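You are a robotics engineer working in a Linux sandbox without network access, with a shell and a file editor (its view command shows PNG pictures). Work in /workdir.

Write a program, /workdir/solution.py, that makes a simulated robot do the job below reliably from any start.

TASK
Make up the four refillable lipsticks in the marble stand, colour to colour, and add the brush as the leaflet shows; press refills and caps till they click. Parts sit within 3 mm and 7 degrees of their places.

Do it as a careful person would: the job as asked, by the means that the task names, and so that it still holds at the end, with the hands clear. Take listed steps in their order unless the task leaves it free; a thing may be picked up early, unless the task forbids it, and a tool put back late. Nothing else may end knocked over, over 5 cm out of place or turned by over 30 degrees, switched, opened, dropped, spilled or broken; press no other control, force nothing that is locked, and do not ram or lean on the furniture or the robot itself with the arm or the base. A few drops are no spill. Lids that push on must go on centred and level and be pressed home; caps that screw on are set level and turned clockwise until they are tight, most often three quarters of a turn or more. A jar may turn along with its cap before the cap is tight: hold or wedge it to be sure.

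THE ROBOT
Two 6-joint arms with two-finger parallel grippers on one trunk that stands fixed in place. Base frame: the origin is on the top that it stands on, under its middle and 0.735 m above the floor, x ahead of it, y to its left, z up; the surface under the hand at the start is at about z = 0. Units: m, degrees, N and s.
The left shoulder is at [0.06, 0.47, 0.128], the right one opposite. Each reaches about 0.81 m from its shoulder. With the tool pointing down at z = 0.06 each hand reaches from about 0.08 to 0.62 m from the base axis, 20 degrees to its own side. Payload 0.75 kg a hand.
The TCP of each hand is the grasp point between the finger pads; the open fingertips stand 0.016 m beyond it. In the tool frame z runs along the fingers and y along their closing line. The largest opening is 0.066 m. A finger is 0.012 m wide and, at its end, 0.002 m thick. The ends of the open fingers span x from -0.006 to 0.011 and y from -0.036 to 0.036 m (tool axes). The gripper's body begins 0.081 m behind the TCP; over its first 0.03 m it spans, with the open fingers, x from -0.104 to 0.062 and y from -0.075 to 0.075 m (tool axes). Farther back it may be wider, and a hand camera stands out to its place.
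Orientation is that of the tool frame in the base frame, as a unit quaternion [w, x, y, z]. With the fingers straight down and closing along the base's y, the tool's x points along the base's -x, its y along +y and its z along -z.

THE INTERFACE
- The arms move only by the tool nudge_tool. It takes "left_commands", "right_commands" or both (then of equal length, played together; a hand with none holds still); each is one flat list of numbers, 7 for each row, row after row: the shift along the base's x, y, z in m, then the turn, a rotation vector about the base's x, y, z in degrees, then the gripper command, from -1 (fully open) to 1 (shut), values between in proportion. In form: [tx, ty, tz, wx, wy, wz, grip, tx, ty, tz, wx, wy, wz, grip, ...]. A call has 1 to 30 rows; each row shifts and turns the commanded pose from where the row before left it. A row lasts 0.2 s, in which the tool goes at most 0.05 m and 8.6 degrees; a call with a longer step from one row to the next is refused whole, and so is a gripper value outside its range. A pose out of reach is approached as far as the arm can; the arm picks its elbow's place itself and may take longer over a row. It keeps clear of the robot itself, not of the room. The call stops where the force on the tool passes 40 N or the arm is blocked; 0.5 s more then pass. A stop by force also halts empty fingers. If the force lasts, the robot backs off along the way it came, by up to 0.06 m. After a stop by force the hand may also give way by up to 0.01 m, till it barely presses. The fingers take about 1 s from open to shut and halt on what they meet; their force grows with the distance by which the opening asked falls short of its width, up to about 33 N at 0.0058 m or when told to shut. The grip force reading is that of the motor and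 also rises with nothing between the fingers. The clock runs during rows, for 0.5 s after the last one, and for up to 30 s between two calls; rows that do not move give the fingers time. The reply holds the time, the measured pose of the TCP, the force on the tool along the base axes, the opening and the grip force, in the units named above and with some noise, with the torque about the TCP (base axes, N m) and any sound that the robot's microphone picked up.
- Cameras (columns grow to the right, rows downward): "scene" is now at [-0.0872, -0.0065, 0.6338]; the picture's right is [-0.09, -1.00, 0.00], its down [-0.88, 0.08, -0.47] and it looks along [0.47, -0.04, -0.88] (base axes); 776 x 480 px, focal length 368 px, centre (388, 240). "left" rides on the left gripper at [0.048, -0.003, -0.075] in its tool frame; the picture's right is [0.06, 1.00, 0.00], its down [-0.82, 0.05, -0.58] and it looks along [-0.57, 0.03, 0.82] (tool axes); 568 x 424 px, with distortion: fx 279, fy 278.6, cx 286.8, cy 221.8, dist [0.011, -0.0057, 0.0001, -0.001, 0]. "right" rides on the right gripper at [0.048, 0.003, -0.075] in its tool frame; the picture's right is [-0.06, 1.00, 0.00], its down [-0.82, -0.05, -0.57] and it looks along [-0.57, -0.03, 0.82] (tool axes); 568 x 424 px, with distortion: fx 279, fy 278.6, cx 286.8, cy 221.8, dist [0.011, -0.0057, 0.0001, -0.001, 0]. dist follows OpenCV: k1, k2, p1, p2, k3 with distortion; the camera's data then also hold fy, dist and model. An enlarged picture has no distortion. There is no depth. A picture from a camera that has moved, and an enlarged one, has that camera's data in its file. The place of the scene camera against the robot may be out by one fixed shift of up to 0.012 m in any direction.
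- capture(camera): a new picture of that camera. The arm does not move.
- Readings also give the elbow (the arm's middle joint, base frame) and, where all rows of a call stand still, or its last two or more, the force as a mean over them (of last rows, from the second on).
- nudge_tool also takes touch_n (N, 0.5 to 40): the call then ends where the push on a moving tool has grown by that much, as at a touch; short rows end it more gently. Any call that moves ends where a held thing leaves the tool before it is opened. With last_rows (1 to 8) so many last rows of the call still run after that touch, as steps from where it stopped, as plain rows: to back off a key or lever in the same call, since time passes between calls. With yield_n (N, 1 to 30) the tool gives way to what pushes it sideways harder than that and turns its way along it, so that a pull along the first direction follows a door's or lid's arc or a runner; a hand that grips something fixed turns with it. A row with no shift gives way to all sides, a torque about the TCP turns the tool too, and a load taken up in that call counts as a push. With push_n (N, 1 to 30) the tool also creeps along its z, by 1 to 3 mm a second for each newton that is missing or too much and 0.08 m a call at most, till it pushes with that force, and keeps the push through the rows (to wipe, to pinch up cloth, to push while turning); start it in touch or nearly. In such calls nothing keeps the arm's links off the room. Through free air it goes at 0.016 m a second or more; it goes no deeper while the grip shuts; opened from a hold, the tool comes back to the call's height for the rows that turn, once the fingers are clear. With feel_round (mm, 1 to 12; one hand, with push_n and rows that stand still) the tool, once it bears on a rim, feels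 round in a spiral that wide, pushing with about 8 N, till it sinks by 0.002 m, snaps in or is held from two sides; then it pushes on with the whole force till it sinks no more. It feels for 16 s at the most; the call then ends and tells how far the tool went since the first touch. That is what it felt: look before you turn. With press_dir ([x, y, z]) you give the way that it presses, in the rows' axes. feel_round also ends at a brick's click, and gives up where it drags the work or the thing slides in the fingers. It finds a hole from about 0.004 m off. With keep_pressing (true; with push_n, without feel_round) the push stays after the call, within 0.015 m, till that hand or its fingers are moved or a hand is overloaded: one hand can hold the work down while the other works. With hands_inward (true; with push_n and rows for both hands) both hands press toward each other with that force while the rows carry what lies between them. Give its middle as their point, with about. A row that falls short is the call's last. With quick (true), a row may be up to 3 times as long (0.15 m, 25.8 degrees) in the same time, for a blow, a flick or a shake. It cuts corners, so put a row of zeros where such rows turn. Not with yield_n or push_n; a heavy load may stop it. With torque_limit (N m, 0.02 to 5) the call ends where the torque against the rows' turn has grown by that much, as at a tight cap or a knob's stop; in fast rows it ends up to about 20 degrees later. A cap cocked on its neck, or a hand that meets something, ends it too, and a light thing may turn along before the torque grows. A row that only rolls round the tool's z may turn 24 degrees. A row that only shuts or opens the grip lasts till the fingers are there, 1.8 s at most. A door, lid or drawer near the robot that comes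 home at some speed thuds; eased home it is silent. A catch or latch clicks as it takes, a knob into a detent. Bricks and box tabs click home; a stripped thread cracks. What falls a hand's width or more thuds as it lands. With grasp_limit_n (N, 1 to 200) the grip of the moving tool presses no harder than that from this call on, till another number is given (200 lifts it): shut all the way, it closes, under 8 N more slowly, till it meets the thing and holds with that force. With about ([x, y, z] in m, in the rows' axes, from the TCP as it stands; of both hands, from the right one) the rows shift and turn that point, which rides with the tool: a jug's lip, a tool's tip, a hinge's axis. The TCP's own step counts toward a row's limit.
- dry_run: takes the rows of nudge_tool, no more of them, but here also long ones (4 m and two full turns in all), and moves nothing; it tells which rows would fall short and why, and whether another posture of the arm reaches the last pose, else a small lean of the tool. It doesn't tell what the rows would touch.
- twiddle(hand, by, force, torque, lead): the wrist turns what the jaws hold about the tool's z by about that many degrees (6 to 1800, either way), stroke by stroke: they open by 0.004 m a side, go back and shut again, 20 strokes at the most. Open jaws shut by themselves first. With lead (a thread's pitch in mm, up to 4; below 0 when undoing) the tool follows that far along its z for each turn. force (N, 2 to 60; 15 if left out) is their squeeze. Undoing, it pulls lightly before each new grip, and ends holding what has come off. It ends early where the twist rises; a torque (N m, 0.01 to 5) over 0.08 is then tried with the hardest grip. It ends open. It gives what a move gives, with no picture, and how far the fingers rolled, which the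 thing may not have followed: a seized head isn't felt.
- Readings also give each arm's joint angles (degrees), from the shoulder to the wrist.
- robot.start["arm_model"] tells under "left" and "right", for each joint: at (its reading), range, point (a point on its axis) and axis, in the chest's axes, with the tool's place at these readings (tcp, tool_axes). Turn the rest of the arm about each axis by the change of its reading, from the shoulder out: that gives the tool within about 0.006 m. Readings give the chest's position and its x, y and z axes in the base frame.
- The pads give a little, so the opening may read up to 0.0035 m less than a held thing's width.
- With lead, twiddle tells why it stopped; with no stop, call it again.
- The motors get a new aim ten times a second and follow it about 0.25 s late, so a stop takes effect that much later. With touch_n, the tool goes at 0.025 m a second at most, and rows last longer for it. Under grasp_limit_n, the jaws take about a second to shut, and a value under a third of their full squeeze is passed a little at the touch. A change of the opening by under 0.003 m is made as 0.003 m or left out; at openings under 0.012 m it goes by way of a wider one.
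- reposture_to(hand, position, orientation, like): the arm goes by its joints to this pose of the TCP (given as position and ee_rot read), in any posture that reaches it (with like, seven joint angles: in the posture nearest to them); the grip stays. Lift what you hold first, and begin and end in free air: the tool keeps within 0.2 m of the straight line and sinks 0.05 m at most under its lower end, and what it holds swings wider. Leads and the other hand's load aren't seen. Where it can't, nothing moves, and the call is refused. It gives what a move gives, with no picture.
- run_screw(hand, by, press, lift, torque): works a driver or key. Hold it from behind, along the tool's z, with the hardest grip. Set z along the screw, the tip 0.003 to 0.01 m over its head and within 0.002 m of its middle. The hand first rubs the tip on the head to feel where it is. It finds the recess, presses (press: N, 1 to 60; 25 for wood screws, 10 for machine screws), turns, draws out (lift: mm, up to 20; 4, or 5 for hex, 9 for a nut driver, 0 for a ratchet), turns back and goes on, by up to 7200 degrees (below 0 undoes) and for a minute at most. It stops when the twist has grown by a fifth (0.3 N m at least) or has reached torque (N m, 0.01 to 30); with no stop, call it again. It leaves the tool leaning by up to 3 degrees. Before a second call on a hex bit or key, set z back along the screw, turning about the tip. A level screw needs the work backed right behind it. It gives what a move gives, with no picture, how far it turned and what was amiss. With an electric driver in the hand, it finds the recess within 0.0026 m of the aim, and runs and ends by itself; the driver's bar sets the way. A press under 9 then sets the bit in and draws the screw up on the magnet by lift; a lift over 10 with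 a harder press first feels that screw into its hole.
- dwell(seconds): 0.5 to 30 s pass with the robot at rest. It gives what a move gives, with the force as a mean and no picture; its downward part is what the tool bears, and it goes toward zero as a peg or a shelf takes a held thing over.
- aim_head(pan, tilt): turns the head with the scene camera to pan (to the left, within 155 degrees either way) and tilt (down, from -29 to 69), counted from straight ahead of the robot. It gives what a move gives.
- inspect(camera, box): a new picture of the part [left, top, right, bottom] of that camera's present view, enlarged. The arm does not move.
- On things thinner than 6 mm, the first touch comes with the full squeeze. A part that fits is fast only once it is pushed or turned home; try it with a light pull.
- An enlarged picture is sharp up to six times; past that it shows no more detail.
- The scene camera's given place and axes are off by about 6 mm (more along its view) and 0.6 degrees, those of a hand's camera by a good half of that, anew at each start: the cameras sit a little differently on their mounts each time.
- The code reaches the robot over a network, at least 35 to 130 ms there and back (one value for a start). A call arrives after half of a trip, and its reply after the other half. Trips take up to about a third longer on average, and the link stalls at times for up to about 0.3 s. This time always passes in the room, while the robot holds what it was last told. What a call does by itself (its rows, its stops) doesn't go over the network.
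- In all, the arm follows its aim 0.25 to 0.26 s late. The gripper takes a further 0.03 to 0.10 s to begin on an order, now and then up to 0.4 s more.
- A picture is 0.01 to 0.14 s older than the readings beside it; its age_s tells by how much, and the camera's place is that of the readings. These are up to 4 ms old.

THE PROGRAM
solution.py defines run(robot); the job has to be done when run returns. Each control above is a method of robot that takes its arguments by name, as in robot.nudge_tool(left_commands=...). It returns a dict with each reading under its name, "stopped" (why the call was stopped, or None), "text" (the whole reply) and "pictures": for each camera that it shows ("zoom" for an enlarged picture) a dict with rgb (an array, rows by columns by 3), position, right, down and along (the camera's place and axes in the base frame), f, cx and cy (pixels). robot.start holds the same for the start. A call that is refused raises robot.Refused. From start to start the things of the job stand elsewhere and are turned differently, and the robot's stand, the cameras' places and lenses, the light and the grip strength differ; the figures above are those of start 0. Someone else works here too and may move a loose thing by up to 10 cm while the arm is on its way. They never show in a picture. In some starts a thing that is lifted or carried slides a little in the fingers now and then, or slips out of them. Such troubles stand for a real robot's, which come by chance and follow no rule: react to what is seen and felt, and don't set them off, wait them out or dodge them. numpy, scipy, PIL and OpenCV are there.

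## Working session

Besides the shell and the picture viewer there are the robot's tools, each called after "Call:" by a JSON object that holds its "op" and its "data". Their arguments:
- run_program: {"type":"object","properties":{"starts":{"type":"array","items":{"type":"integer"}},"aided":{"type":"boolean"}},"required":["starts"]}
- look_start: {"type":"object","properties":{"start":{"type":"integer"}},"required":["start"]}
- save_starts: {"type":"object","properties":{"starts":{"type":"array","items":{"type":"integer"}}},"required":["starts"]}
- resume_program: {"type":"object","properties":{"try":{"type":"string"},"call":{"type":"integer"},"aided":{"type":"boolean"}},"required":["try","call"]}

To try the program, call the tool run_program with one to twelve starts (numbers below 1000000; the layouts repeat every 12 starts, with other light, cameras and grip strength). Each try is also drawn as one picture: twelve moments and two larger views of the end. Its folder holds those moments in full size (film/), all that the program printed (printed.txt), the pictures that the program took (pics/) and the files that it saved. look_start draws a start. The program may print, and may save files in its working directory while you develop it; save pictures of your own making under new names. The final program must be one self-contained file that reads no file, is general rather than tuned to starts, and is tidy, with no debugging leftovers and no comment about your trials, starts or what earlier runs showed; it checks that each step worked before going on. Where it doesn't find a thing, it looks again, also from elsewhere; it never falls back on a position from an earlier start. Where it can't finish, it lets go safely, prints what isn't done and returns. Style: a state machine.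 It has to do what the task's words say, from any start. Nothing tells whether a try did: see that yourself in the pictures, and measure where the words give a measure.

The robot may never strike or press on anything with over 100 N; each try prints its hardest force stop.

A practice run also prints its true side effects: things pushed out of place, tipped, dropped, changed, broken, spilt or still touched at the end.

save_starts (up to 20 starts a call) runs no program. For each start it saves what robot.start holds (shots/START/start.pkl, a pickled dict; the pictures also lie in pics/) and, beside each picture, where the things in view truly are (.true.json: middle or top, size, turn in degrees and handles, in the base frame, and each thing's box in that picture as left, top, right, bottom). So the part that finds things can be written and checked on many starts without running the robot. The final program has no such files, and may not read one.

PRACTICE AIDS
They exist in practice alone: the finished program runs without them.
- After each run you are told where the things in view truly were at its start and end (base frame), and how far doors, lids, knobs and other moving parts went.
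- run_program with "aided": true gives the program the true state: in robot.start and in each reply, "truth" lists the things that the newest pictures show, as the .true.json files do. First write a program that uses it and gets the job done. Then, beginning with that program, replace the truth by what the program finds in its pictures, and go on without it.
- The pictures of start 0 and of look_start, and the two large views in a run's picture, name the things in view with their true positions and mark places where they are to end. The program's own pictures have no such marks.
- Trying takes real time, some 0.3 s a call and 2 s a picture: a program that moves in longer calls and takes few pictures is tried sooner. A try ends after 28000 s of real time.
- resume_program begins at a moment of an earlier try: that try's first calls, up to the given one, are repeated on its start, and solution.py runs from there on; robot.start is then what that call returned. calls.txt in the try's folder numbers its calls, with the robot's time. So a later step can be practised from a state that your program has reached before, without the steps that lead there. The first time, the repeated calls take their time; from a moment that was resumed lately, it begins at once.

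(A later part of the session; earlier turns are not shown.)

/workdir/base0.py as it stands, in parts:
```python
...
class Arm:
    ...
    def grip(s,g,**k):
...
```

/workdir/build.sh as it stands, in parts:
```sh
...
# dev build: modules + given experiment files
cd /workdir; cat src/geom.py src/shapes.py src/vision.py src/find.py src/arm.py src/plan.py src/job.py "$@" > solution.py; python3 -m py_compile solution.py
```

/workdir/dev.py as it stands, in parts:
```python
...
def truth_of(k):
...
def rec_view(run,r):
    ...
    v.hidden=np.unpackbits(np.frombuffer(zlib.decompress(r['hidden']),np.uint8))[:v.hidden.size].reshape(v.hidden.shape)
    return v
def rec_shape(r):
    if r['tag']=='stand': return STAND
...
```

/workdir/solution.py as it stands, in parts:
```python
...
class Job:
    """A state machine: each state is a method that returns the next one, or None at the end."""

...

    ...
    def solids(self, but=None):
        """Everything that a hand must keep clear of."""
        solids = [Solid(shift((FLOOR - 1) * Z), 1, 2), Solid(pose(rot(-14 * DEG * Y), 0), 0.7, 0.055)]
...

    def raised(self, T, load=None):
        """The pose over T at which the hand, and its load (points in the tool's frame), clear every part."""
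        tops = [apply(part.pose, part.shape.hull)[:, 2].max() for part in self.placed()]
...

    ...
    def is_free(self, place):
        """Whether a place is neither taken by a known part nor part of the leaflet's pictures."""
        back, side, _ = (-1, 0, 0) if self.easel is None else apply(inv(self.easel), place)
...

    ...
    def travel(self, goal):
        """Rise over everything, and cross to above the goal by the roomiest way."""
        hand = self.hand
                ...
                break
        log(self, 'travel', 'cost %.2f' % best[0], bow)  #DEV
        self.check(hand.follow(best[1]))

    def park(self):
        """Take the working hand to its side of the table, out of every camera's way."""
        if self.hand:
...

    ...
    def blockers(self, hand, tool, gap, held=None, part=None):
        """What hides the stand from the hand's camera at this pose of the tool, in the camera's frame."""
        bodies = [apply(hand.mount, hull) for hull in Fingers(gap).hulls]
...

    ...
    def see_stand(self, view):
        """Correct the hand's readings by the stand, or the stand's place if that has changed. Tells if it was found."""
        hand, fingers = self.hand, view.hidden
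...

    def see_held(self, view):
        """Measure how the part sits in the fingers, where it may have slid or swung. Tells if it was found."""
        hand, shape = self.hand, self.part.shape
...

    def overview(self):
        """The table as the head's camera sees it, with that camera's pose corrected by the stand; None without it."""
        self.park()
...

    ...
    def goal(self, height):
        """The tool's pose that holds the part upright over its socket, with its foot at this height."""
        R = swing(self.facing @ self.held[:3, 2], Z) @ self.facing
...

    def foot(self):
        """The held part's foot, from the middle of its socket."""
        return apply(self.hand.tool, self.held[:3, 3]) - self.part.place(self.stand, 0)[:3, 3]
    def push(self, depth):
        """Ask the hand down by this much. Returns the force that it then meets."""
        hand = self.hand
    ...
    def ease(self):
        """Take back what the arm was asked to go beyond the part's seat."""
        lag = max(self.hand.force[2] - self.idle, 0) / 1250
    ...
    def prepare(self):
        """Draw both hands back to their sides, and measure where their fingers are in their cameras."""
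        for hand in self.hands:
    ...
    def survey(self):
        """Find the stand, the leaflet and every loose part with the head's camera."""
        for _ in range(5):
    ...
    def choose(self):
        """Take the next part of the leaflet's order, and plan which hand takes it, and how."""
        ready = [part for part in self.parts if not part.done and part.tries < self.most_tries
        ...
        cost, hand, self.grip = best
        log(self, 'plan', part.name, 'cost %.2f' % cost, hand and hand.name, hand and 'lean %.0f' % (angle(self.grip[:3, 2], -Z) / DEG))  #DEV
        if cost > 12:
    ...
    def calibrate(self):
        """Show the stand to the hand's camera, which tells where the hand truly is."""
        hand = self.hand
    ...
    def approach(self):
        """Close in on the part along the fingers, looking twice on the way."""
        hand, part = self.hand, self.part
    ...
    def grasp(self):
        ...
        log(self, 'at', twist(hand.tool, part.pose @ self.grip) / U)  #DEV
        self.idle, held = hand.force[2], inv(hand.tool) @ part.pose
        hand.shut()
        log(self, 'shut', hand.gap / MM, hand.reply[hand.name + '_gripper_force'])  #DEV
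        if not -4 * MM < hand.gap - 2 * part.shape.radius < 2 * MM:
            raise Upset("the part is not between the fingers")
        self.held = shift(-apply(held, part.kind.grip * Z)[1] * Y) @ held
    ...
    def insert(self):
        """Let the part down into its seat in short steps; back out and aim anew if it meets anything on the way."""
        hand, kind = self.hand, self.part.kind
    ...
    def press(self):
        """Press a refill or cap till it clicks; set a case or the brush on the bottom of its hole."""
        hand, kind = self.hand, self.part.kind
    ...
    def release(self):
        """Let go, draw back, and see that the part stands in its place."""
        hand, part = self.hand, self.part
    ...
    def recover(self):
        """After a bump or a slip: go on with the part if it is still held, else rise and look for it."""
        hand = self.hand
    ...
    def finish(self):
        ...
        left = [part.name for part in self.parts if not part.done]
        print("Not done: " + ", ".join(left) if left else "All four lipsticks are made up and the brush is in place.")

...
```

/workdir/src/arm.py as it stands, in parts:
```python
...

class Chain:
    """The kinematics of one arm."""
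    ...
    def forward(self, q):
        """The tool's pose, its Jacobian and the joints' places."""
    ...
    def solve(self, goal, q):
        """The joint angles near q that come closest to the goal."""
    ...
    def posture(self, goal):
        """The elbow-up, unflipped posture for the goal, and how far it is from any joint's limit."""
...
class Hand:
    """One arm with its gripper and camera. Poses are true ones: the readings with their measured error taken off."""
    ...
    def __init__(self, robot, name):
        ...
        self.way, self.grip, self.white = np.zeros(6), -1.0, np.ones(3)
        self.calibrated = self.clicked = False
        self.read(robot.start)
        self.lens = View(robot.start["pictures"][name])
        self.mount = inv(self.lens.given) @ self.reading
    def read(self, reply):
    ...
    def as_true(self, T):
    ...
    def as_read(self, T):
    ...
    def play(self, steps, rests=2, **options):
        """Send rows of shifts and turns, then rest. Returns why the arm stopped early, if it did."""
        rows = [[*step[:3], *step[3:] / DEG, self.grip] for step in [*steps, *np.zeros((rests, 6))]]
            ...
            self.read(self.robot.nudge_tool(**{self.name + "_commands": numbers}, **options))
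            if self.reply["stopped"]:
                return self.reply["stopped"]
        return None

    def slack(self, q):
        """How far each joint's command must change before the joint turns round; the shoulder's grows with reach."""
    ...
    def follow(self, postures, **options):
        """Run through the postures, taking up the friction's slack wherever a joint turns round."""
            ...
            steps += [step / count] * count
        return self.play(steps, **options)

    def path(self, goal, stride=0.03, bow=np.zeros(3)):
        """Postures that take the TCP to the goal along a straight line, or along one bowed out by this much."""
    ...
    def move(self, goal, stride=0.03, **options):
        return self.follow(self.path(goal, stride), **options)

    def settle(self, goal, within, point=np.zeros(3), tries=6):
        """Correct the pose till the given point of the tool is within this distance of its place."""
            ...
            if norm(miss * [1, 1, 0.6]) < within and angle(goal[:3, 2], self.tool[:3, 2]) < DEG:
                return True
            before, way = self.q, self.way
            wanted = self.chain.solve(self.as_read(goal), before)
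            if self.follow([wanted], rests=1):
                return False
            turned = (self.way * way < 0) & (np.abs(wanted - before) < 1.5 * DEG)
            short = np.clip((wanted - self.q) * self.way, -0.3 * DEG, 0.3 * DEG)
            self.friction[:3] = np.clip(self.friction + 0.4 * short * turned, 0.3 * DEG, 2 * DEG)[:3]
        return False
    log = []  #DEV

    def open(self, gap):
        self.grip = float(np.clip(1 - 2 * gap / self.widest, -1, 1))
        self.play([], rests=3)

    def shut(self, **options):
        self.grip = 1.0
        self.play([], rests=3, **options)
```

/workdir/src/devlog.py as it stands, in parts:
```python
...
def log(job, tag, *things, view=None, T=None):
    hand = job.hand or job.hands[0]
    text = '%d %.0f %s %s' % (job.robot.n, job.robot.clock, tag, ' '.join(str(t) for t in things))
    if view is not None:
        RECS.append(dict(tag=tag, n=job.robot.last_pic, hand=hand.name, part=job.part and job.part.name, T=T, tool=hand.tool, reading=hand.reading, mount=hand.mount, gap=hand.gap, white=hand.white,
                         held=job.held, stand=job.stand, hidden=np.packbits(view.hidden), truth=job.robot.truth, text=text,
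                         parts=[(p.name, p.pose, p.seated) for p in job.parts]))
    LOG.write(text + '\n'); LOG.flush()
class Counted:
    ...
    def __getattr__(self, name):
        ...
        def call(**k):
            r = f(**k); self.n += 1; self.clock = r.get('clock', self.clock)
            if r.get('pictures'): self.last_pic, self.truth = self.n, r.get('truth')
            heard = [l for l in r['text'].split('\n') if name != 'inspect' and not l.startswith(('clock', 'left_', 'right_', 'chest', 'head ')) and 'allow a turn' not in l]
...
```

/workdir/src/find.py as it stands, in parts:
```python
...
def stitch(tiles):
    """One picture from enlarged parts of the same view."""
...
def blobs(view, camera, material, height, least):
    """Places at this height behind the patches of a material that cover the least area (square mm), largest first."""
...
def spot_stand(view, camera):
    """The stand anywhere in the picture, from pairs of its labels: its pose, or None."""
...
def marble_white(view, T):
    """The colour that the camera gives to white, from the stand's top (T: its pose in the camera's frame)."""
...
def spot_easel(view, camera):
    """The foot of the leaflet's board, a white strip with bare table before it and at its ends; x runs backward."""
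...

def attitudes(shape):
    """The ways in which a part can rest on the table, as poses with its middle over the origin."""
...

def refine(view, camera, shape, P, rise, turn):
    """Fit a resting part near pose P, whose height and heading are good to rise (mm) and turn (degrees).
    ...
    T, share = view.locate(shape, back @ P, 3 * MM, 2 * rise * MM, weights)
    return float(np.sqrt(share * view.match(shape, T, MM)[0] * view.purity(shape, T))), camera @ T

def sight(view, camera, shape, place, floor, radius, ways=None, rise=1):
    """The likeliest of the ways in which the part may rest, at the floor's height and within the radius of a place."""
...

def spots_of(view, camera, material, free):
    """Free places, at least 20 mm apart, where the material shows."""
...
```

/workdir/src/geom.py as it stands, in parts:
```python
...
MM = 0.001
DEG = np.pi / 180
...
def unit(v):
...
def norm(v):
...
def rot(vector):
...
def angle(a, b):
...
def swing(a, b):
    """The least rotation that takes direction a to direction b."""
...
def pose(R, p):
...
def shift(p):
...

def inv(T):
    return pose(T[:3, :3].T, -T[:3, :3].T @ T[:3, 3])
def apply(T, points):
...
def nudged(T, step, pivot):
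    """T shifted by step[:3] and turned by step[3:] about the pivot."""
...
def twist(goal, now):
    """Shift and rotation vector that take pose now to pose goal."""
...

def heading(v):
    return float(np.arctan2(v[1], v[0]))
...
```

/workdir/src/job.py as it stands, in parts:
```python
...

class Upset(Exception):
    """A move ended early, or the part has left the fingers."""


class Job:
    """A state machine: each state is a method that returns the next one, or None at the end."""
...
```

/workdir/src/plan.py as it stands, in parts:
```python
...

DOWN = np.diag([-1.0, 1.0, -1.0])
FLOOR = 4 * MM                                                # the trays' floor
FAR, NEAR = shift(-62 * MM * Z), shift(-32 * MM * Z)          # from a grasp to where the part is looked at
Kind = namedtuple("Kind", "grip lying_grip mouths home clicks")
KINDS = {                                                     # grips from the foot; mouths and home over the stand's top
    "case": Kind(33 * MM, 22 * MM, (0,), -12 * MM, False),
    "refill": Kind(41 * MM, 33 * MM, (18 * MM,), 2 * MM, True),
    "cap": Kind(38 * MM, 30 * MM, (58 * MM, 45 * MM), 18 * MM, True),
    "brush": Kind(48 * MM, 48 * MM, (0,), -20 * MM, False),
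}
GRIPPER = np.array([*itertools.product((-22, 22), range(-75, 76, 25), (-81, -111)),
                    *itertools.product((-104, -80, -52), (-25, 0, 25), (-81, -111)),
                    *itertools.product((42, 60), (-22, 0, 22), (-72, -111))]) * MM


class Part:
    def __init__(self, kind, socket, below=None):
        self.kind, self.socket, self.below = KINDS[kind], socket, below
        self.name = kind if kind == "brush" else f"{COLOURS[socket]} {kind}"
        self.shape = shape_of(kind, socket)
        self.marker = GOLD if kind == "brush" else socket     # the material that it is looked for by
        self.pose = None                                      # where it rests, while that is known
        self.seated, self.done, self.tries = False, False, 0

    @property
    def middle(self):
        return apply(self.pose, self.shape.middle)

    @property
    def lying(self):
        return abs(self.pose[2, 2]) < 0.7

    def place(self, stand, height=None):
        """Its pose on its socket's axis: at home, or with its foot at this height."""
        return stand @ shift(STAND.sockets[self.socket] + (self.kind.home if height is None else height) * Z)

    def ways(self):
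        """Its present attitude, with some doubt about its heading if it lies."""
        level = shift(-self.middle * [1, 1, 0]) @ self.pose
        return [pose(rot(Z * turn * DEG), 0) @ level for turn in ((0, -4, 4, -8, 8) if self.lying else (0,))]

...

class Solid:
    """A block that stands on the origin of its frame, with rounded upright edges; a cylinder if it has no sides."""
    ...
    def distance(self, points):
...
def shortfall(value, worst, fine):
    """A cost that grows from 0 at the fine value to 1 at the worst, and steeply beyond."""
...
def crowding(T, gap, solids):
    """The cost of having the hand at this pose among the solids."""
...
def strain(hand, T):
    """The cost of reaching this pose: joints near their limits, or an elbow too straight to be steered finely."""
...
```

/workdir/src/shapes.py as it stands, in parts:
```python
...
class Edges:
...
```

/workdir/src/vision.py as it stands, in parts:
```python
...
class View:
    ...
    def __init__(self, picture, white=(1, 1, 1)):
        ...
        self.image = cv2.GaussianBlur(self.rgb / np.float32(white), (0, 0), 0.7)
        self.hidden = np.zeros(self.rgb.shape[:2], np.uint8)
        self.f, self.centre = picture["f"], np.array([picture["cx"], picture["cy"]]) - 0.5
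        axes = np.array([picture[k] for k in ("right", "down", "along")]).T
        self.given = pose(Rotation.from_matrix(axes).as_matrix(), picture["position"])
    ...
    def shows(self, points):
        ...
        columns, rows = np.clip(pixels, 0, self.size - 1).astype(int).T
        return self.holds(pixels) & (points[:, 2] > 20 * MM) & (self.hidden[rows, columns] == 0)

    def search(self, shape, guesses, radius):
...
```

View /workdir/runs/014_start0/film.png

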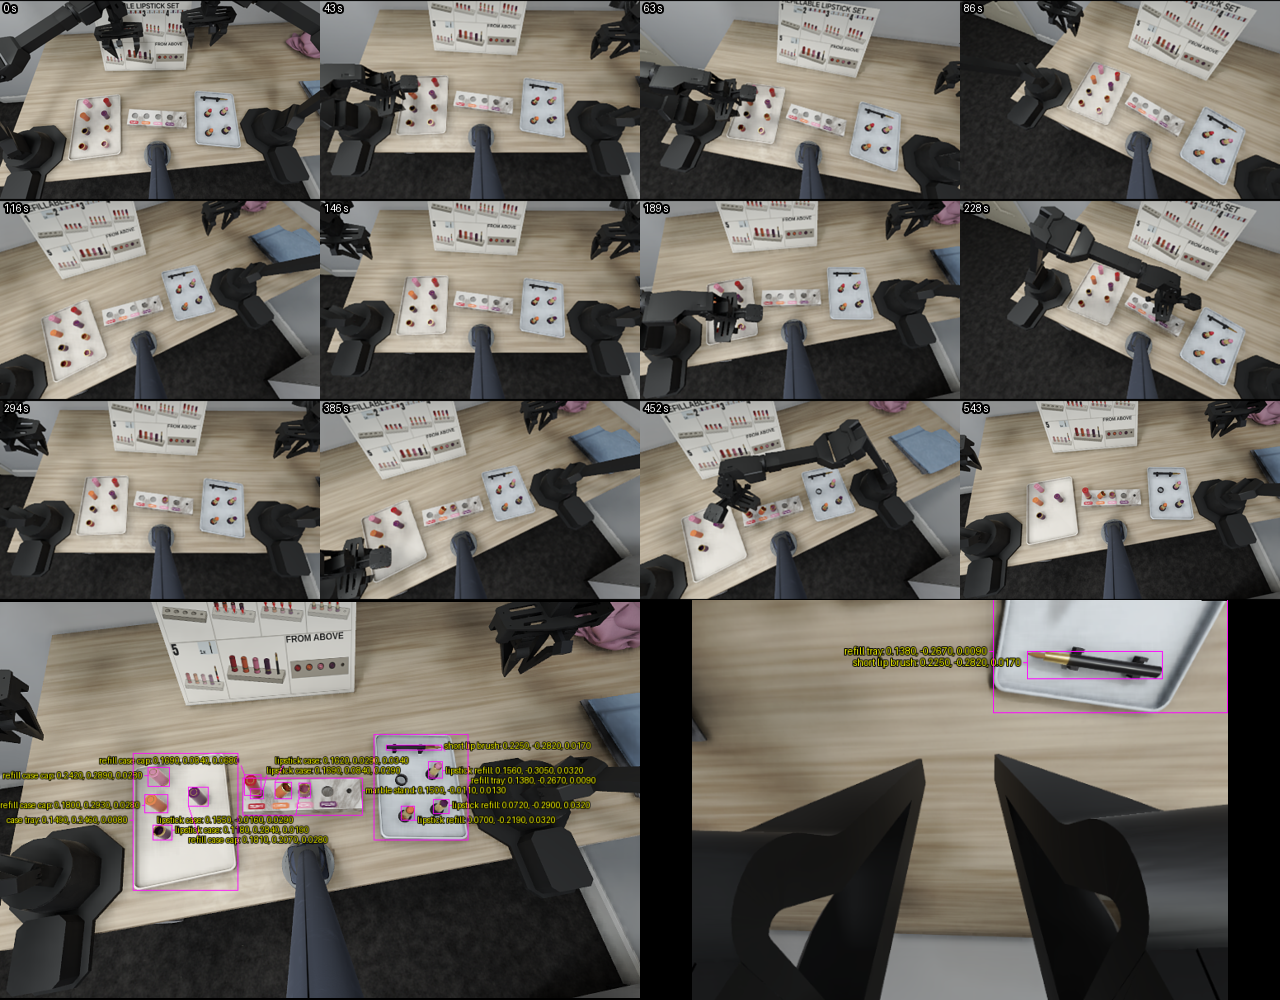

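```bash
cd /workdir && cp -r src v/src_014 && python3 - <<'EOF'
import re
def sub(f,a,b,n=1):
    s=open(f).read(); assert s.count(a)>=1,(f,a); s=s.replace(a,b) if n==0 else s.replace(a,b,n); open(f,'w').write(s)
# vision: ground plane, erase
sub('src/vision.py',"""        self.hidden = np.zeros(self.rgb.shape[:2], np.uint8)
""","""        self.hidden = np.zeros(self.rgb.shape[:2], np.uint8)
        self.ground = shift(10 * Z) @ pose(rot(np.pi * X), 0)      # edges under this frame's x-y plane are ignored
""")
sub('src/vision.py',"""        return self.holds(pixels) & (points[:, 2] > 20 * MM) & (self.hidden[rows, columns] == 0)
""","""        return (self.holds(pixels) & (points[:, 2] > 20 * MM) & (self.hidden[rows, columns] == 0)
                & ((points - self.ground[:3, 3]) @ self.ground[:3, 2] > 0))

    def erase(self, points, materials, margin):
        \"\"\"Take these materials out of the picture within a margin (m) of a convex body, given by its points.\"\"\"
        if points[:, 2].min() > 10 * MM:
            hull = cv2.convexHull(np.int32(np.clip(self.project(points), -5000, 5000)))
            for material in materials:
                cv2.fillConvexPoly(self.maps[material], hull, 0)
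                cv2.polylines(self.maps[material], [hull], True, 0, int(2 * margin * self.f / points[:, 2].mean()) + 1)
""")
# arm: raise on stops
sub('src/arm.py','''class Chain:''','''class Upset(Exception):
    """A move ended early, or the part has left the fingers."""


class Chain:''')
sub('src/arm.py','''        """Send rows of shifts and turns, then rest. Returns why the arm stopped early, if it did."""''','''        """Send rows of shifts and turns, then rest."""''')
sub('src/arm.py','''            if self.reply["stopped"]:
                return self.reply["stopped"]
        return None
''','''            if self.reply["stopped"]:
                self.way = np.zeros(6)
            if self.reply["stopped"] or self.gap < self.least_gap:
                raise Upset(self.reply["stopped"])
''')
sub('src/arm.py','''        self.calibrated = self.clicked = False
''','''        self.calibrated = self.clicked = False
        self.least_gap = -np.inf                              # a narrower opening means that the load is lost
''')
sub('src/arm.py','''        return self.play(steps, **options)''','''        self.play(steps, **options)''')
sub('src/arm.py','''        return self.follow(self.path(goal, stride), **options)''','''        self.follow(self.path(goal, stride), **options)''')
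sub('src/arm.py','''                return True
            before''','''                return
            before''')
sub('src/arm.py','''            if self.follow([wanted], rests=1):
                return False
''','''            self.follow([wanted], rests=1)
''')
sub('src/arm.py','''2 * DEG)[:3]
        return False
''','''2 * DEG)[:3]
''')
sub('src/arm.py','''        self.grip = float(np.clip(1 - 2 * gap / self.widest, -1, 1))
''','''        self.grip, self.least_gap = float(np.clip(1 - 2 * gap / self.widest, -1, 1)), -np.inf
''')
sub('src/arm.py','''    def shut(self, **options):
        self.grip = 1.0
        self.play([], rests=3, **options)''','''    def shut(self):
        self.grip = 1.0
        self.play([], rests=3)''')
EOF
sed -n 1,40p runs/014*/calls.txt | head -8; grep -n "^18[3-9]" runs/014*/calls.txt; python3 - <<'EOF'
import cv2,glob
for f in sorted(glob.glob('/workdir/runs/014*/pics/*zoom.png'))[:8]: print(f[-16:],cv2.imread(f).shape)
EOF
```

```text
1 2.0 s nudge_tool
2 5.2 s nudge_tool
3 5.3 s inspect
4 7.2 s nudge_tool
5 9.8 s nudge_tool
6 9.8 s inspect
7 11.1 s aim_head
8 11.2 s inspect
183:183 339.6 s nudge_tool
184:184 340.6 s nudge_tool
185:185 341.5 s nudge_tool
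186:186 343.3 s nudge_tool
187:187 344.4 s nudge_tool
188:188 346.2 s nudge_tool
189:189 347.6 s nudge_tool
ics/004_zoom.png (421, 568, 3)
ics/007_zoom.png (421, 568, 3)
ics/010_zoom.png (480, 776, 3)
ics/011_zoom.png (480, 776, 3)
ics/012_zoom.png (480, 776, 3)
ics/013_zoom.png (480, 776, 3)
ics/016_zoom.png (421, 568, 3)
ics/021_zoom.png (421, 568, 3)
```

```bash
cd /workdir && python3 - <<'EOF'
def sub(f,a,b,n=1):
    s=open(f).read(); assert s.count(a)>=1,(f,a); s=s.replace(a,b,n); open(f,'w').write(s)
s=open('src/plan.py').read()
a=s.index('DOWN = '); b=s.index('class Solid:')
s=s[:a]+'''DOWN = np.diag([-1.0, 1.0, -1.0])
FLOOR, RESTS = 4 * MM, 12 * MM                                # the trays' floor, and the rests that the brush lies on
FAR, NEAR = shift(-62 * MM * Z), shift(-32 * MM * Z)          # from a grasp to where the part is looked at
SPARE = np.array([(0, 115, 0), (-60, 115, 0), (60, 115, 0)]) * MM - STAND.height * Z      # bare table, from the stand
Kind = namedtuple("Kind", "grip side_grip mouths home clicks")
KINDS = {                                                     # grips from the foot; mouths and home over the stand's top
    "case": Kind(33 * MM, 20 * MM, (0,), -12 * MM, False),
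    "refill": Kind(41 * MM, 33 * MM, (18 * MM,), 2 * MM, True),
    "cap": Kind(38 * MM, 30 * MM, (58 * MM, 45 * MM), 18 * MM, True),
    "brush": Kind(80 * MM, 51 * MM, (0,), -20 * MM, False),
}
GRIPPER = np.array([*itertools.product((-22, 22), range(-75, 76, 25), (-81, -111)),
                    *itertools.product((-104, -80, -52), (-25, 0, 25), (-81, -111)),
                    *itertools.product((42, 60), (-22, 0, 22), (-72, -111))]) * MM


class Part:
    def __init__(self, kind, socket, below=None):
        self.kind, self.socket, self.below = KINDS[kind], socket, below
        self.is_brush = kind == "brush"
        self.name = kind if self.is_brush else f"{COLOURS[socket]} {kind}"
        self.shape = shape_of(kind, socket)
        self.marker = GOLD if self.is_brush else socket       # the material that it is looked for by
        self.width = 2 * self.shape.radius
        self.pose = None                                      # where it rests, while that is known
        self.unsure = False                                   # how it rests there is only guessed
        self.seated = self.done = False
        self.tries = self.presses = 0
        self.empty_places, self.bad_grips = [], []

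    @property
    def middle(self):
        return apply(self.pose, self.shape.middle)

    @property
    def hull(self):
        return apply(self.pose, self.shape.hull)

    @property
    def tilt(self):
        return angle(self.pose[:3, 2], Z)

    def place(self, stand, height=None):
        """Its pose on its socket's axis: at home, or with its foot at this height."""
        return stand @ shift(STAND.sockets[self.socket] + (self.kind.home if height is None else height) * Z)

    def ways(self):
        """Its present attitude, with some doubt about its heading if it lies."""
        level = shift(-self.middle * [1, 1, 0]) @ self.pose
        return [spun(turn) @ level for turn in ((0, -4, 4, -8, 8) if 45 < self.tilt / DEG < 135 else (0,))]

    def hold(self, lean, shallow=False):
        """Its pose in the tool's frame, with the hand leaning from its axis by so many degrees about the closing line.
        A shallow hold keeps the fingertips off the floor that it lies on."""
        R, height, bite = DOWN @ rot(Y * lean * DEG), self.kind.grip, 2 * MM * X
        if abs(lean) > 35:
            height = self.shape.length / 2 + (self.kind.side_grip - self.shape.length / 2) * np.cos(lean * DEG) / 0.73
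            bite = np.array([3.5, 0, 8]) * MM + shallow * (10.5 * MM - self.shape.radius) / abs(np.sin(lean * DEG)) * Z
        return inv(pose(R, height * Z - R @ bite))

    def holds(self):
        """The holds that suit the way it rests, each with its cost."""
        tilt = self.tilt / DEG
        leans = ((0, -7, 7, -14, 14) if tilt < 25 else (0, -14, 14, -28, 28, 43) if tilt < 60
                 else (43, 50, 60, -60, 75, -75, 90, -90) if tilt < 125 else (137, -125))
        for lean in leans:
            for shallow in (False, True)[:1 + (tilt >= 60 and self.shape.radius < 10 * MM)]:
                yield min((lean / 30) ** 2, 1 + abs(lean) / 100) + shallow, self.hold(lean, shallow)


'''+s[b:]
open('src/plan.py','w').write(s)
sub('src/geom.py','''def inv(T):''','''def spun(degrees):
    return pose(rot(Z * degrees * DEG), 0)


def levelled(T):
    """The same pose of a round part, turned about its axis till its y lies level."""
    return pose(rot(Z * heading(T[:3, 2])) @ rot(Y * angle(T[:3, 2], Z)), T[:3, 3])


def inv(T):''')
sub('src/geom.py','''def heading(v):''','''def cheapest(options):
    return min(options, key=lambda option: option[0])


def heading(v):''')
s=open('src/find.py').read()
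a=s.index('def spots_of')
s=s[:a]+'''def discern(view, camera, shape, place):
    """The part near a place, however it lies or leans: how well it fits, from 0 to 1, and its pose."""
    back, guesses = inv(camera), []
    outward = unit(place - camera[:3, 3])
    tilts, step = ((0, 20, 40, 65, 90, 120, 180), 20) if shape.length < 0.1 else ((0, 30, 60, 76, 90, 104), 10)
    for tilt in tilts:
        for turn in range(0, 360, 360 if tilt % 180 == 0 else step * (1 + (tilt < 45))):
            R = rot(Z * turn * DEG) @ rot(Y * tilt * DEG)
            guesses.append(view.match(shape, back @ pose(R, place - R @ shape.middle), 20 * MM))
    guesses.sort(key=lambda guess: -guess[0])
    best = (0, None)
    for _, T in guesses[:8]:
        _, T = view.search(shape, [back @ shift(depth * MM * outward) @ camera @ T for depth in (-14, -7, 0, 7, 14)], 5 * MM)
        for _ in range(2):
            T, share = view.locate(shape, T, 3 * MM, 8 * MM, trust(10, 8))
        best = max(best, (quality(view, shape, T, share), camera @ T), key=lambda found: found[0])
    return best


def spots_of(view, camera, material, least=20):
    """Places, at least 20 mm apart, where the material shows."""
    places = []
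    for place in blobs(view, camera, material, 20 * MM, least):
        if all(norm(place - other) > 20 * MM for other in places):
            places.append(place)
    return places
'''
s=s.replace('''def refine(view''','''def quality(view, shape, T, share):
    return float(np.sqrt(share * view.match(shape, T, MM)[0] * view.purity(shape, T)))


def refine(view''').replace('''    return float(np.sqrt(share * view.match(shape, T, MM)[0] * view.purity(shape, T))), camera @ T''','''    return quality(view, shape, T, share), camera @ T''')
open('src/find.py','w').write(s)
EOF
cat > src/job.py <<'EOF'


# ---------------------------------------------------------------- what is known of the table

class Table:
    """The stand, the leaflet's easel and the parts, and the plans for moving a hand among them."""

    def __init__(self, hands):
        self.hands, self.stand, self.easel = hands, None, None
        self.parts, below = [], [None] * 4
        for kind, sockets in (("case", (3, 2, 1, 0)), ("refill", (0, 1, 2, 3)), ("cap", (3, 2, 1, 0))):
            for socket in sockets:
                below[socket] = Part(kind, socket, below[socket])
                self.parts.append(below[socket])
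        self.parts.append(Part("brush", 4))

    def placed(self):
        return [part for part in self.parts if part.pose is not None]

    def move_stand(self, stand):
        self.stand = pose(rot(Z * heading(stand[:3, 0])), [*stand[:2, 3], STAND.height])
        for part in self.parts:
            if part.seated:
                part.pose = part.place(self.stand)

    def on_stand(self, place):
        return (np.abs(apply(inv(self.stand), place)[:2]) < STAND.half_size).all()

    def is_free(self, place):
        """Whether a place is neither taken by a known part nor part of the leaflet's pictures."""
        back, side, _ = (-1, 0, 0) if self.easel is None else apply(inv(self.easel), place)
        return (back < -0.01 or abs(side) > 0.22 + 0.5 * back) and all(
            Solid(part.pose, part.shape.length, part.shape.radius).distance(place) > 0 for part in self.placed())

    def erase(self, view, camera, margin, but=None):
        """Take the colours of the labels and of the known parts out of a picture."""
        for colour, label in enumerate(STAND.labels):
            corners = label + np.array(list(itertools.product((-1, 1), (-1, 1), (0,)))) * [*STAND.label_half, 0]
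            view.erase(apply(inv(camera) @ self.stand, corners), [colour], margin)
        for part in self.placed():
            if part is not but:
                view.erase(apply(inv(camera), part.hull), [part.marker, GOLD], margin)

    def solids(self, but=None, floor=0.0):
        """Everything that a hand must keep clear of."""
        solids = [Solid(shift((floor - 1) * Z), 1, 2), Solid(pose(rot(-14 * DEG * Y), 0), 0.7, 0.055)]
        solids += [Solid(shift(hand.chain.points[0] * [1, 1, 0]), 0.2, 0.06) for hand in self.hands]
        if self.stand is not None:
            solids.append(Solid(self.stand @ shift(-STAND.height * Z), STAND.height, half=STAND.half_size))
        if self.easel is not None:
            solids.append(Solid(self.easel @ pose(rot(30 * DEG * Y), 0) @ shift(0.04 * X), 0.31, half=(0.05, 0.215)))
        return solids + [Solid(part.pose, part.shape.length, part.shape.radius) for part in self.placed() if part is not but]

    def raised(self, T, load=None):
        """The pose over T at which the hand, and its load (points in the tool's frame), clear every part."""
        top = max([part.hull[:, 2].max() for part in self.placed()] + [0.05])
        points = np.vstack([GRIPPER, Fingers.middle] + ([] if load is None else [load]))
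        return shift(max(top + 0.02 - apply(T, points)[:, 2].min(), 0) * Z) @ T

    def blockers(self, hand, tool, gap, load=None):
        """What hides the stand from the hand's camera at this pose of the tool, in the camera's frame."""
        bodies = Fingers(gap).hulls + ([] if load is None else [load])
        bodies += [apply(inv(tool), part.hull) for part in self.placed() if self.on_stand(part.middle)]
        return [apply(hand.mount, points) for points in bodies]

    def best_pick(self, hand, part, P, held):
        """The cheapest way to take the part from pose P into this hold: its cost and the tool's pose."""
        solids = self.solids(part, min(FLOOR, apply(P, part.shape.hull)[:, 2].min()))
        options = []
        for spin in range(0, 360, 20 if abs(P[2, 2]) > 0.7 else 180):
            T = P @ spun(spin) @ inv(held)
            cost = sum(crowding(way, part.width + 18 * MM, solids) for way in (T, T @ FAR))
            cost += 3 * sum(norm(twist(T, bad) * [30, 30, 30, 2, 2, 2]) < 1 for bad in part.bad_grips)
            options.append((cost if cost > 30 else cost + strain(hand, T) + strain(hand, self.raised(T @ FAR)), T))
        return cheapest(options)

    def best_drops(self, hand, part, held, poses):
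        """The ten cheapest of these poses to bring the held part to, as costs and poses."""
        solids, options = self.solids(part), []
        for P in poses:
            T = P @ inv(held)
            cost = crowding(T, part.width + 10 * MM, solids) + crowding(T @ FAR, part.width + 10 * MM, solids)
            cost += sum(shortfall(solid.distance(apply(P, part.shape.hull)).min(), 2 * MM, 15 * MM)
                        for solid in solids[1:] if P[2, 3] < FLOOR + part.shape.radius and not self.on_stand(P[:3, 3]))
            if cost < 30:
                cost += strain(hand, T) + strain(hand, self.raised(T, apply(held, part.shape.hull)))
            options.append((cost, P))
        return sorted(options, key=lambda option: option[0])[:10]

    def stand_shown(self, hand, part, held, P):
        """How many of the stand's edge points the hand's camera sees with the part over its seat P."""
        tool = shift((part.kind.mouths[0] - part.kind.home + 4 * MM) * Z) @ P @ inv(held)
        stand = hand.mount @ inv(tool) @ self.stand
        hand.lens.hide(self.blockers(hand, tool, part.width, apply(held, part.shape.hull)))
        return hand.lens.shows(apply(stand, STAND.edges(inv(stand)[:3, 3])[:, :3])).sum()

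    def best_use(self, hand, part, held):
        """Where the part is best taken in this hold: home, or to bare table to be gripped better, standing or lying.
        Returns the cost, the part's pose there, and whether that is its home."""
        seats = self.best_drops(hand, part, held, [part.place(self.stand) @ spun(spin) for spin in range(0, 360, 15)])
        best = cheapest((cost + shortfall(self.stand_shown(hand, part, held, P), 40, 200), P, True) for cost, P in seats)
        spots = [shift(spot) @ spun(spin) for spot in apply(self.stand, SPARE) for spin in range(0, 360, 30)]
        if best[0] > 5 and not part.is_brush:
            cost, P = self.best_drops(hand, part, held, spots)[0]
            best = cheapest([best, (cost + 5, P, False)])
        if best[0] > 9:
            turns = [rot(Y * k * np.pi / 2) for k in (1, -1)]
            lying = [spot @ pose(R, part.shape.radius * Z - R @ part.shape.middle) for spot in spots for R in turns]
            best = cheapest([best] + [(cost + 9 + self.best_pick(hand, part, P, part.hold(43, part.shape.radius < 10 * MM))[0], P, False)
                                      for cost, P in self.best_drops(hand, part, held, lying)])
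        return best

    def best_grip(self, part):
        """The cost of the best way to pick the part up, the hand for it, and the tool's pose in the part's frame."""
        best = (np.inf, None, None)
        for hand in self.hands:
            if norm((part.middle - hand.chain.points[0])[:2]) < 0.68:
                for cost, held in part.holds():
                    if cost < best[0]:
                        pick, T = self.best_pick(hand, part, part.pose, held)
                        if cost + pick < min(best[0], 30):
                            use = 0 if part.seated else self.best_use(hand, part, held)[0]
                            best = cheapest([best, (cost + pick + use, hand, inv(part.pose) @ T)])
        return best

    def best_lookout(self, place):
        """The hand that looks down on a place most easily, and its pose for that."""
        solids = self.solids()
        poses = [self.raised(shift(place) @ spun(spin) @ pose(DOWN, 0)) for spin in range(0, 360, 30)]
        return cheapest((crowding(T, hand.widest, solids) + strain(hand, T) + norm(place - hand.chain.points[0]), hand, T)
                        for hand in self.hands for T in poses)[1:]


# ---------------------------------------------------------------- the job

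class Job:
    """A state machine: each state is a method that returns the next one, or None at the end."""

    most_tries, most_upsets = 9, 20

    def __init__(self, robot):
        self.robot = robot
        self.table = Table([Hand(robot, name) for name in ("left", "right")])
        self.hand = self.part = None                          # the hand at work, and the part that it works on
        self.grip = self.held = None                          # the tool in the part's frame as planned; the part in the tool's
        self.target = self.facing = None                      # the part's next pose, and the tool's orientation for that
        self.idle = 0.0                                       # the force reading with nothing touched
        self.surveyed, self.upsets, self.entries, self.inspections = False, 0, 0, 0

    def run(self):
        state = self.prepare
        while state and self.upsets < self.most_upsets:
            log(self, state.__name__)  #DEV
            try:
                state = state()
            except (Upset, self.robot.Refused) as upset:  #DEV
                log(self, 'UPSET', upset)  #DEV
                self.upsets += 1  #DEV
                state = self.recover  #DEV
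            except (Upset, self.robot.Refused):
                self.upsets += 1
                state = self.recover
        left = [part.name for part in self.table.parts if not part.done]
        print("Not done: " + ", ".join(left) if left else "All four lipsticks are made up and the brush is in place.")

    # ------------------------------------------------------------ moving

    def load(self):
        return None if self.held is None else apply(self.held, self.part.shape.hull)

    def travel(self, goal):
        """Rise over everything, and cross to above the goal by the roomiest way."""
        hand = self.hand
        up, over = self.table.raised(hand.tool, self.load()), self.table.raised(goal, self.load())
        if up[2, 3] > hand.tool[2, 3] + 3 * MM:
            hand.move(up)
        solids, best = self.table.solids(), (np.inf, None)
        for bow in (0 * X, 0.04 * X, 0.04 * Z, -0.04 * X, 0.08 * X, 0.06 * (X + Z)):
            path = hand.path(over, bow=bow)
            cost = max(crowding(hand.as_true(hand.chain.forward(q)[0]), hand.gap, solids)
                       + shortfall(q[2], 20 * DEG, 35 * DEG) for q in path) + norm(bow)
            best = cheapest([best, (cost, path)])
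            if cost < 0.15:
                break
        log(self, 'travel', 'cost %.2f' % best[0], bow)  #DEV
        hand.follow(best[1])

    def park(self):
        """Take the working hand to its side of the table, out of every camera's way."""
        if self.hand:
            self.travel(pose(DOWN, [0.24, 0.4 * np.sign(self.hand.chain.points[0, 1]), 0.22]))

    def take_up(self, hand):
        if hand is not self.hand:
            self.park()
            self.hand = hand

    def goal(self, height):
        """The tool's pose that holds the part upright over its socket, with its foot at this height."""
        R = swing(self.facing @ self.held[:3, 2], Z) @ self.facing
        return pose(R, self.part.place(self.table.stand, height)[:3, 3] - R @ self.held[:3, 3])

    def foot(self):
        """The held part's foot, from the middle of its socket."""
        return apply(self.hand.tool, self.held[:3, 3]) - self.part.place(self.table.stand, 0)[:3, 3]

    def push(self, depth):
        """Ask the hand down by this much. Returns the force that it then meets."""
        hand = self.hand
        hand.follow([hand.chain.solve(hand.as_read(shift(-depth * Z) @ hand.tool), hand.q)])
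        self.idle = min(self.idle, hand.force[2])
        log(self, 'push', self.foot() / MM, hand.force, '%.1f' % (hand.force[2] - self.idle), hand.clicked)  #DEV
        return hand.force[2] - self.idle

    def ease(self):
        """Take back what the arm was asked to go beyond the part's seat."""
        lag = max(self.hand.force[2] - self.idle, 0) / 1250
        self.hand.play([np.r_[lag / 4 * Z, 0, 0, 0]] * 4)
        log(self, 'ease', self.foot() / MM, self.hand.force)  #DEV

    def let_go(self):
        self.hand.open(self.part.width + 10 * MM)
        self.held = None
        self.hand.move(self.hand.tool @ shift(-40 * MM * Z), stride=10 * MM)

    # ------------------------------------------------------------ looking

    def look(self, around=None, reach=None):
        """A picture from the working hand's camera: all of it, or the part within this reach of a place."""
        hand, box = self.hand, np.array([0, 0, 568, 424])
        if around is not None:
            middle = apply(inv(hand.camera), around)
            half = np.clip(reach * hand.lens.f / middle[2] / 212, 0.2, 1) * box[2:] / 2
            centre = np.clip(hand.lens.project(middle), half, box[2:] - half)
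            box = np.r_[centre - half, centre + half]
        view = hand.look([int(v) for v in box])
        view.hide(apply(hand.mount, hull) for hull in Fingers(hand.gap + 2 * MM).hulls)
        return view

    def see_stand(self, view):
        """Correct the hand's readings by the stand, or the stand's place if that has changed. Tells if it was found."""
        hand, table, fingers = self.hand, self.table, view.hidden
        view.hide(table.blockers(hand, hand.tool, hand.gap + 2 * MM, self.load()))
        T, score = find_stand(view, inv(hand.camera) @ table.stand, 40 * MM)
        log(self, 'stand', '%.2f' % score, view=view, T=T)  #DEV
        view.hidden = fingers
        if score < 0.35:
            return False
        seen, near = hand.camera @ T, apply(inv(table.stand), hand.tool[:3, 3]) * [1, 1, 0]
        if hand.calibrated and (norm((apply(seen, near) - apply(table.stand, near))[:2]) > 12 * MM
                                or angle(seen[:3, 0] * [1, 1, 0], table.stand[:3, 0]) > 5 * DEG):
            log(self, 'STAND MOVED', twist(seen, table.stand) / U)  #DEV
            table.move_stand(seen)
        hand.locate(table.stand @ inv(T))
        return True

    def see_held(self, view):
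        """Measure how the part sits in the fingers, where it may have slid or swung. Tells if it was found."""
        hand, shape = self.hand, self.part.shape
        before, frame = hand.mount @ self.held, hand.mount[:3, :3]
        T, share = view.locate(shape, before, 3 * MM, 6 * MM, trust([5, 1, 5], [1, 3, 1], frame))
        if share < 0.65:
            pads = apply(hand.mount, 8 * MM * Z)
            starts = [nudged(before, np.r_[-slide * before[:3, 2], turn * DEG * frame[:, 1]], pads)
                      for slide in np.arange(-10, 21, 10) * MM for turn in range(-40, 41, 8)]
            starts.sort(key=lambda start: -view.match(shape, start, 3 * MM)[0])
            for start in starts[:4]:
                found = view.locate(shape, start, 4 * MM, 8 * MM, trust([8, 1, 8], [1, 8, 1], frame))
                T, share = max((T, share), found, key=lambda fit: fit[1])
        log(self, 'held', '%.2f' % share, twist(inv(hand.mount) @ T, self.held) / U, view=view, T=T)  #DEV
        if share > 0.4:
            self.held = inv(hand.mount) @ T
        return share > 0.4

    def see_seated(self, view, camera, part):
        """Whether the part stands in its seat, with its foot no more than a little above its home."""
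        sunk_in = 0 if part.below is None else KINDS["refill"].mouths[0]
        view.ground = inv(camera) @ part.place(self.table.stand, sunk_in)
        home = part.place(self.table.stand)
        score, P = refine(view, camera, part.shape, home, 3, 3)
        miss = apply(P, part.shape.middle) - apply(home, part.shape.middle)
        log(self, 'check', part.name, '%.2f' % score, twist(P, home) / U, self.hand.clicked, view=view, T=inv(camera) @ P)  #DEV
        return score > 0.4 and norm(miss[:2]) < 4 * MM and miss[2] < 4 * MM and angle(P[:3, 2], Z) < 7 * DEG

    def overview(self, attempt):
        """The table as the head's camera sees it, with that camera's pose corrected by the stand; None without it."""
        self.park()
        pan, tilt = ((0, 67), (12, 60), (-12, 69), (35, 62), (-35, 62))[attempt]
        self.robot.aim_head(pan=pan, tilt=tilt)
        picture = stitch([self.robot.inspect(camera="scene", box=[left, top, left + 323, top + 200])["pictures"]["zoom"]
                          for top in (40, 238) for left in (66, 387)])
        view = View(picture)
        stand = spot_stand(view, view.given)
        log(self, 'overview', stand is not None and np.r_[stand[:3, 3] / MM, heading(stand[:3, 0]) / DEG])  #DEV
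        if stand is None:
            return None, None
        self.table.move_stand(stand)
        return View(picture, marble_white(view, inv(view.given) @ stand)), shift((STAND.height - stand[2, 3]) * Z) @ view.given

    def seek(self, view, camera, as_laid_out):
        """Look for the missing parts wherever colours are left over, either resting as they were laid out or in any
        way. The best fits go first."""
        table, found = self.table, []
        table.erase(view, camera, 1.5 * MM)
        for part in table.parts:
            for place in spots_of(view, camera, part.marker) if part.pose is None else []:
                if table.is_free(place):
                    floor = STAND.height if table.on_stand(place) else RESTS if as_laid_out and part.is_brush else FLOOR
                    ways = [np.eye(4)] if as_laid_out and not part.is_brush else None
                    score, P = sight(view, camera, part.shape, place, floor, 0.35 * part.shape.length + 10 * MM, ways)
                    found.append((score * 0.6 ** sum(norm((place - empty)[:2]) < 0.03 for empty in part.empty_places), P, part))
        for score, P, part in sorted(found, key=lambda fit: -fit[0]):
            if score > (0.5 if as_laid_out else 0.2) and part.pose is None and table.is_free(apply(P, part.shape.middle)):
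                part.pose, part.unsure = levelled(P), part.is_brush or not as_laid_out or part.tries > 0
                log(self, 'found', part.name, '%.2f' % score, part.middle / MM, P[:3, 2], as_laid_out)  #DEV

    def stranger_near(self, view, offset):
        """Whether a part that wasn't there before stands close to the wanted one, which was found at this offset."""
        camera = shift(-offset) @ self.hand.camera
        self.table.erase(view, camera, 9 * MM)
        near = [norm((place - self.part.middle)[:2]) for colour in range(4) for place in spots_of(view, camera, colour, 90)]
        log(self, 'strangers', np.array(near) / MM)  #DEV
        return min(near + [1]) < 55 * MM

    # ------------------------------------------------------------ states

    def prepare(self):
        """Draw both hands back to their sides, and measure where their fingers are in their cameras."""
        for hand in self.table.hands:
            self.hand = hand
            hand.move(pose(DOWN, [0.22, hand.tool[1, 3], 0.24]))
            self.park()
            for turn in (0, 30, -30, 60):
                if turn:
                    hand.move(pose(rot(Z * turn * DEG) @ DOWN, hand.tool[:3, 3]))
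                mount, share = find_fingers(hand.look((130, 100, 430, 324)), hand.mount, hand.gap)
                log(self, 'fingers', '%.2f' % share, twist(mount, hand.mount) / U)  #DEV
                if share > 0.7:
                    hand.mount = mount
                    break
        return self.survey

    def survey(self):
        """Find the stand, the leaflet and every loose part with the head's camera."""
        table = self.table
        for attempt in range(5):
            view, camera = self.overview(attempt)
            if view is None:
                continue
            if table.easel is None:
                table.easel = spot_easel(view, camera)
            for part in table.placed():
                if not part.seated and not part.unsure and attempt == 0:
                    score, P = sight(view, camera, part.shape, part.middle, 0, 15 * MM, part.ways())
                    part.pose = levelled(P) if score > 0.45 else None
                    if score <= 0.45: log(self, 'gone', part.name, '%.2f' % score)  #DEV
            self.seek(view, camera, True)
            if self.surveyed or attempt > 0:
                self.seek(view, camera, False)
            if len(table.placed()) == len(table.parts) or self.part and self.part.pose is not None:
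                break
        self.surveyed = True
        return self.finish if table.stand is None else self.choose

    def choose(self):
        """Take the next part of the leaflet's order, and plan which hand takes it, and how."""
        ready = [part for part in self.table.parts if not part.done and part.tries < self.most_tries
                 and (part.below is None or part.below.done)]
        if not ready:
            return self.inspect
        part = self.part = ready[0]
        if part.pose is None:
            part.tries += 3
            return self.survey
        if part.unsure:
            hand, self.target = self.table.best_lookout(part.middle)
        else:
            part.tries += 1
            cost, hand, self.grip = self.table.best_grip(part)
            log(self, 'plan', part.name, 'cost %.2f' % cost, hand and hand.name, hand and 'lean %.0f' % (angle(self.grip[:3, 2], -Z) / DEG))  #DEV
            if cost > 25:
                part.unsure, part.tries = True, part.tries + 1
                return self.choose
        self.take_up(hand)
        return self.calibrate if not hand.calibrated else self.examine if part.unsure else self.approach

    def calibrate(self):
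        """Show the stand to the hand's camera, which tells where the hand truly is."""
        hand, stand = self.hand, self.table.stand
        self.travel(pose(rot(Z * np.pi / 2) @ stand[:3, :3] @ DOWN, stand[:3, 3] + 0.1 * Z))
        view = self.look()
        if not self.see_stand(view):
            self.part.tries += 1
            return self.survey
        hand.white, hand.calibrated = marble_white(view, inv(hand.camera) @ stand), True
        return self.examine if self.part.unsure else self.approach

    def examine(self):
        """Look down on the part with the hand's camera, to learn how it rests."""
        hand, part, table = self.hand, self.part, self.table
        hand.open(hand.widest)
        self.travel(self.target)
        if table.on_stand(part.middle):
            self.see_stand(self.look())
        view = self.look(part.middle, 0.5 * part.shape.length + 30 * MM)
        if table.on_stand(part.middle):
            view.ground = inv(hand.camera) @ table.stand
        score, P = discern(view, hand.camera, part.shape, part.middle)
        log(self, 'examined', part.name, '%.2f' % score, apply(P, part.shape.middle) / MM, P[:3, 2], (apply(P, part.shape.middle) - part.middle) / MM, view=view, T=inv(hand.camera) @ P)  #DEV
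        part.unsure = part.seated = False
        if score < 0.4:
            part.empty_places.append(part.middle)
            part.pose, part.tries = None, part.tries + 1
            return self.survey
        part.pose = levelled(P)
        foot = apply(inv(part.place(table.stand)), P[:3, 3])
        if part.tilt < 8 * DEG and norm(foot[:2]) < 4 * MM and foot[2] < 5 * MM:
            part.seated, part.pose, part.done = True, part.place(table.stand), not part.kind.clicks
        return self.choose

    def approach(self):
        """Close in on the part along the fingers, looking twice on the way."""
        hand, part = self.hand, self.part
        hand.open(part.width + 18 * MM)
        self.travel(part.pose @ self.grip @ FAR)
        for back, radius in ((FAR, 22 * MM), (NEAR, 6 * MM)):
            hand.move(part.pose @ self.grip @ back, stride=15 * MM)
            view = self.look()
            score, P = sight(view, hand.camera, part.shape, part.middle, 0, radius, part.ways(), rise=5)
            log(self, 'part', '%.2f' % score, twist(P, part.pose) / U, view=view, T=inv(hand.camera) @ P)  #DEV
            if score < 0.4:
                part.pose, part.seated = None, False
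                return self.survey
            if back is FAR and part.tries == 1 and self.stranger_near(view, apply(P, part.shape.middle) - part.middle):
                return self.survey
            part.pose = pose(swing(part.pose[:3, 2], P[:3, 2]) @ part.pose[:3, :3], P[:3, 3])
        return self.grasp

    def grasp(self):
        """Put the fingers round the part, shut them, and feel that it is between them."""
        hand, part = self.hand, self.part
        goal = part.pose @ self.grip
        part.bad_grips.append(goal)
        hand.move(goal @ shift(-3 * MM * Z), stride=6 * MM)
        hand.settle(goal, 1.5 * MM, tries=4)
        log(self, 'at', twist(hand.tool, goal) / U); hand.log.clear()  #DEV
        self.idle, held = hand.force[2], inv(hand.tool) @ part.pose @ pose(self.grip[:3, :3], 0)
        hand.shut()
        log(self, 'shut', hand.gap / MM, hand.reply[hand.name + '_gripper_force'])  #DEV
        if not -4 * MM < hand.gap - part.width < 2 * MM:
            raise Upset("the part is not between the fingers")
        part.bad_grips.pop()
        held = inv(hand.tool) @ part.pose
        held = pose(swing(held[:3, 2], held[:3, 2] * [1, 0, 1]) @ held[:3, :3], held[:3, 3] * [1, 0, 1])
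        self.held, hand.least_gap = held @ spun(heading(held[1, :3]) / DEG - 90), part.shape.radius
        hand.clicked = False
        if part.seated:
            return self.press
        part.pose, self.entries = None, 0
        return self.carry

    def carry(self):
        """Lift the part, see how it is held, and take it over its socket, or to bare table if that hold won't do."""
        hand, part = self.hand, self.part
        part.pose, part.seated = None, False
        hand.move(shift(12 * MM * Z) @ hand.tool, stride=6 * MM)
        hand.move(self.table.raised(hand.tool, self.load()))
        self.see_held(self.look())
        cost, self.target, home = self.table.best_use(hand, part, self.held)
        self.facing = (self.target @ inv(self.held))[:3, :3]
        log(self, 'use', 'cost %.2f' % cost, home)  #DEV
        if not home:
            return self.set_down
        self.travel(self.goal(part.kind.mouths[0] + 20 * MM))
        log(self, 'over', hand.q / DEG)  #DEV
        return self.align

    def align(self):
        """Bring the part's foot just over its seat, till a picture of both shows it there."""
        hand, mouth = self.hand, self.part.kind.mouths[0]
        for attempt in range(8):
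            view, before = self.look(), self.foot()
            if not (self.see_held(view) and self.see_stand(view)):
                return self.reconsider
            foot, tilt = self.foot(), angle(hand.tool[:3, :3] @ self.held[:3, 2], Z)
            log(self, 'foot', before / MM, foot / MM, 'tilt %.1f' % (tilt / DEG))  #DEV
            off = norm(foot[:2])
            if off < max(0.9, 0.3 * attempt) * MM and foot[2] < mouth + 8 * MM and tilt < (2 + 0.2 * attempt) * DEG:
                return self.insert
            if off > 15 * MM or tilt > 10 * DEG:
                break
            if off > 4 * MM or foot[2] > mouth + 14 * MM or tilt > 3 * DEG:
                hand.move(self.goal(mouth + 10 * MM), stride=10 * MM)
            else:
                hand.move(self.goal(min(foot[2], mouth + 5 * MM)), stride=5 * MM)
                hand.settle(self.goal(mouth + 4 * MM), 0.6 * MM, self.held[:3, 3])
                log(self, 'settled', self.foot() / MM, len(hand.log)); hand.log.clear()  #DEV
        return self.withdraw

    def withdraw(self):
        """The part didn't go in: try again from above, or lay it aside in the end."""
        self.entries += 1
        return self.carry if self.entries < 6 else self.lay_aside

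    def reconsider(self):
        """The stand or the part wasn't made out: find the stand again with the head's camera, and come back."""
        self.overview(self.entries % 5)
        return self.withdraw

    def insert(self):
        """Let the part down into its seat in short steps; back out and aim anew if it meets anything on the way."""
        hand, kind = self.hand, self.part.kind
        for mouth in kind.mouths[1:]:
            hand.move(self.goal(mouth + 4 * MM), stride=5 * MM)
            hand.settle(self.goal(mouth + 3 * MM), 0.7 * MM, self.held[:3, 3])
            log(self, 'settled', self.foot() / MM, len(hand.log)); hand.log.clear()  #DEV
        self.idle = hand.force[2]
        for _ in range(20):
            left = self.foot()[2] - kind.home
            if left < 4 * MM or hand.clicked:
                return self.press
            if self.push(np.clip(left - 2 * MM, 3 * MM, 6 * MM)) > 7:
                break
        if self.foot()[2] < (kind.mouths[-1] + kind.home) / 2:
            return self.press
        log(self, 'BLOCKED')  #DEV
        self.ease()
        self.entries += 1
        hand.move(self.goal(kind.mouths[0] + 10 * MM), stride=5 * MM)
        return self.align if self.entries < 6 else self.lay_aside

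    def press(self):
        """Press a refill or cap till it clicks; set a case or the brush on the bottom of its hole."""
        hand, part = self.hand, self.part
        force = hand.force[2] - self.idle
        for _ in range(16):
            if hand.clicked or force > (28 if part.kind.clicks else 5) or self.foot()[2] < part.kind.home - 7 * MM:
                break
            force = self.push(3 * MM)
        log(self, 'pressed', part.name, '%.1f' % force, hand.clicked)  #DEV
        part.presses += 1
        self.ease()
        return self.release

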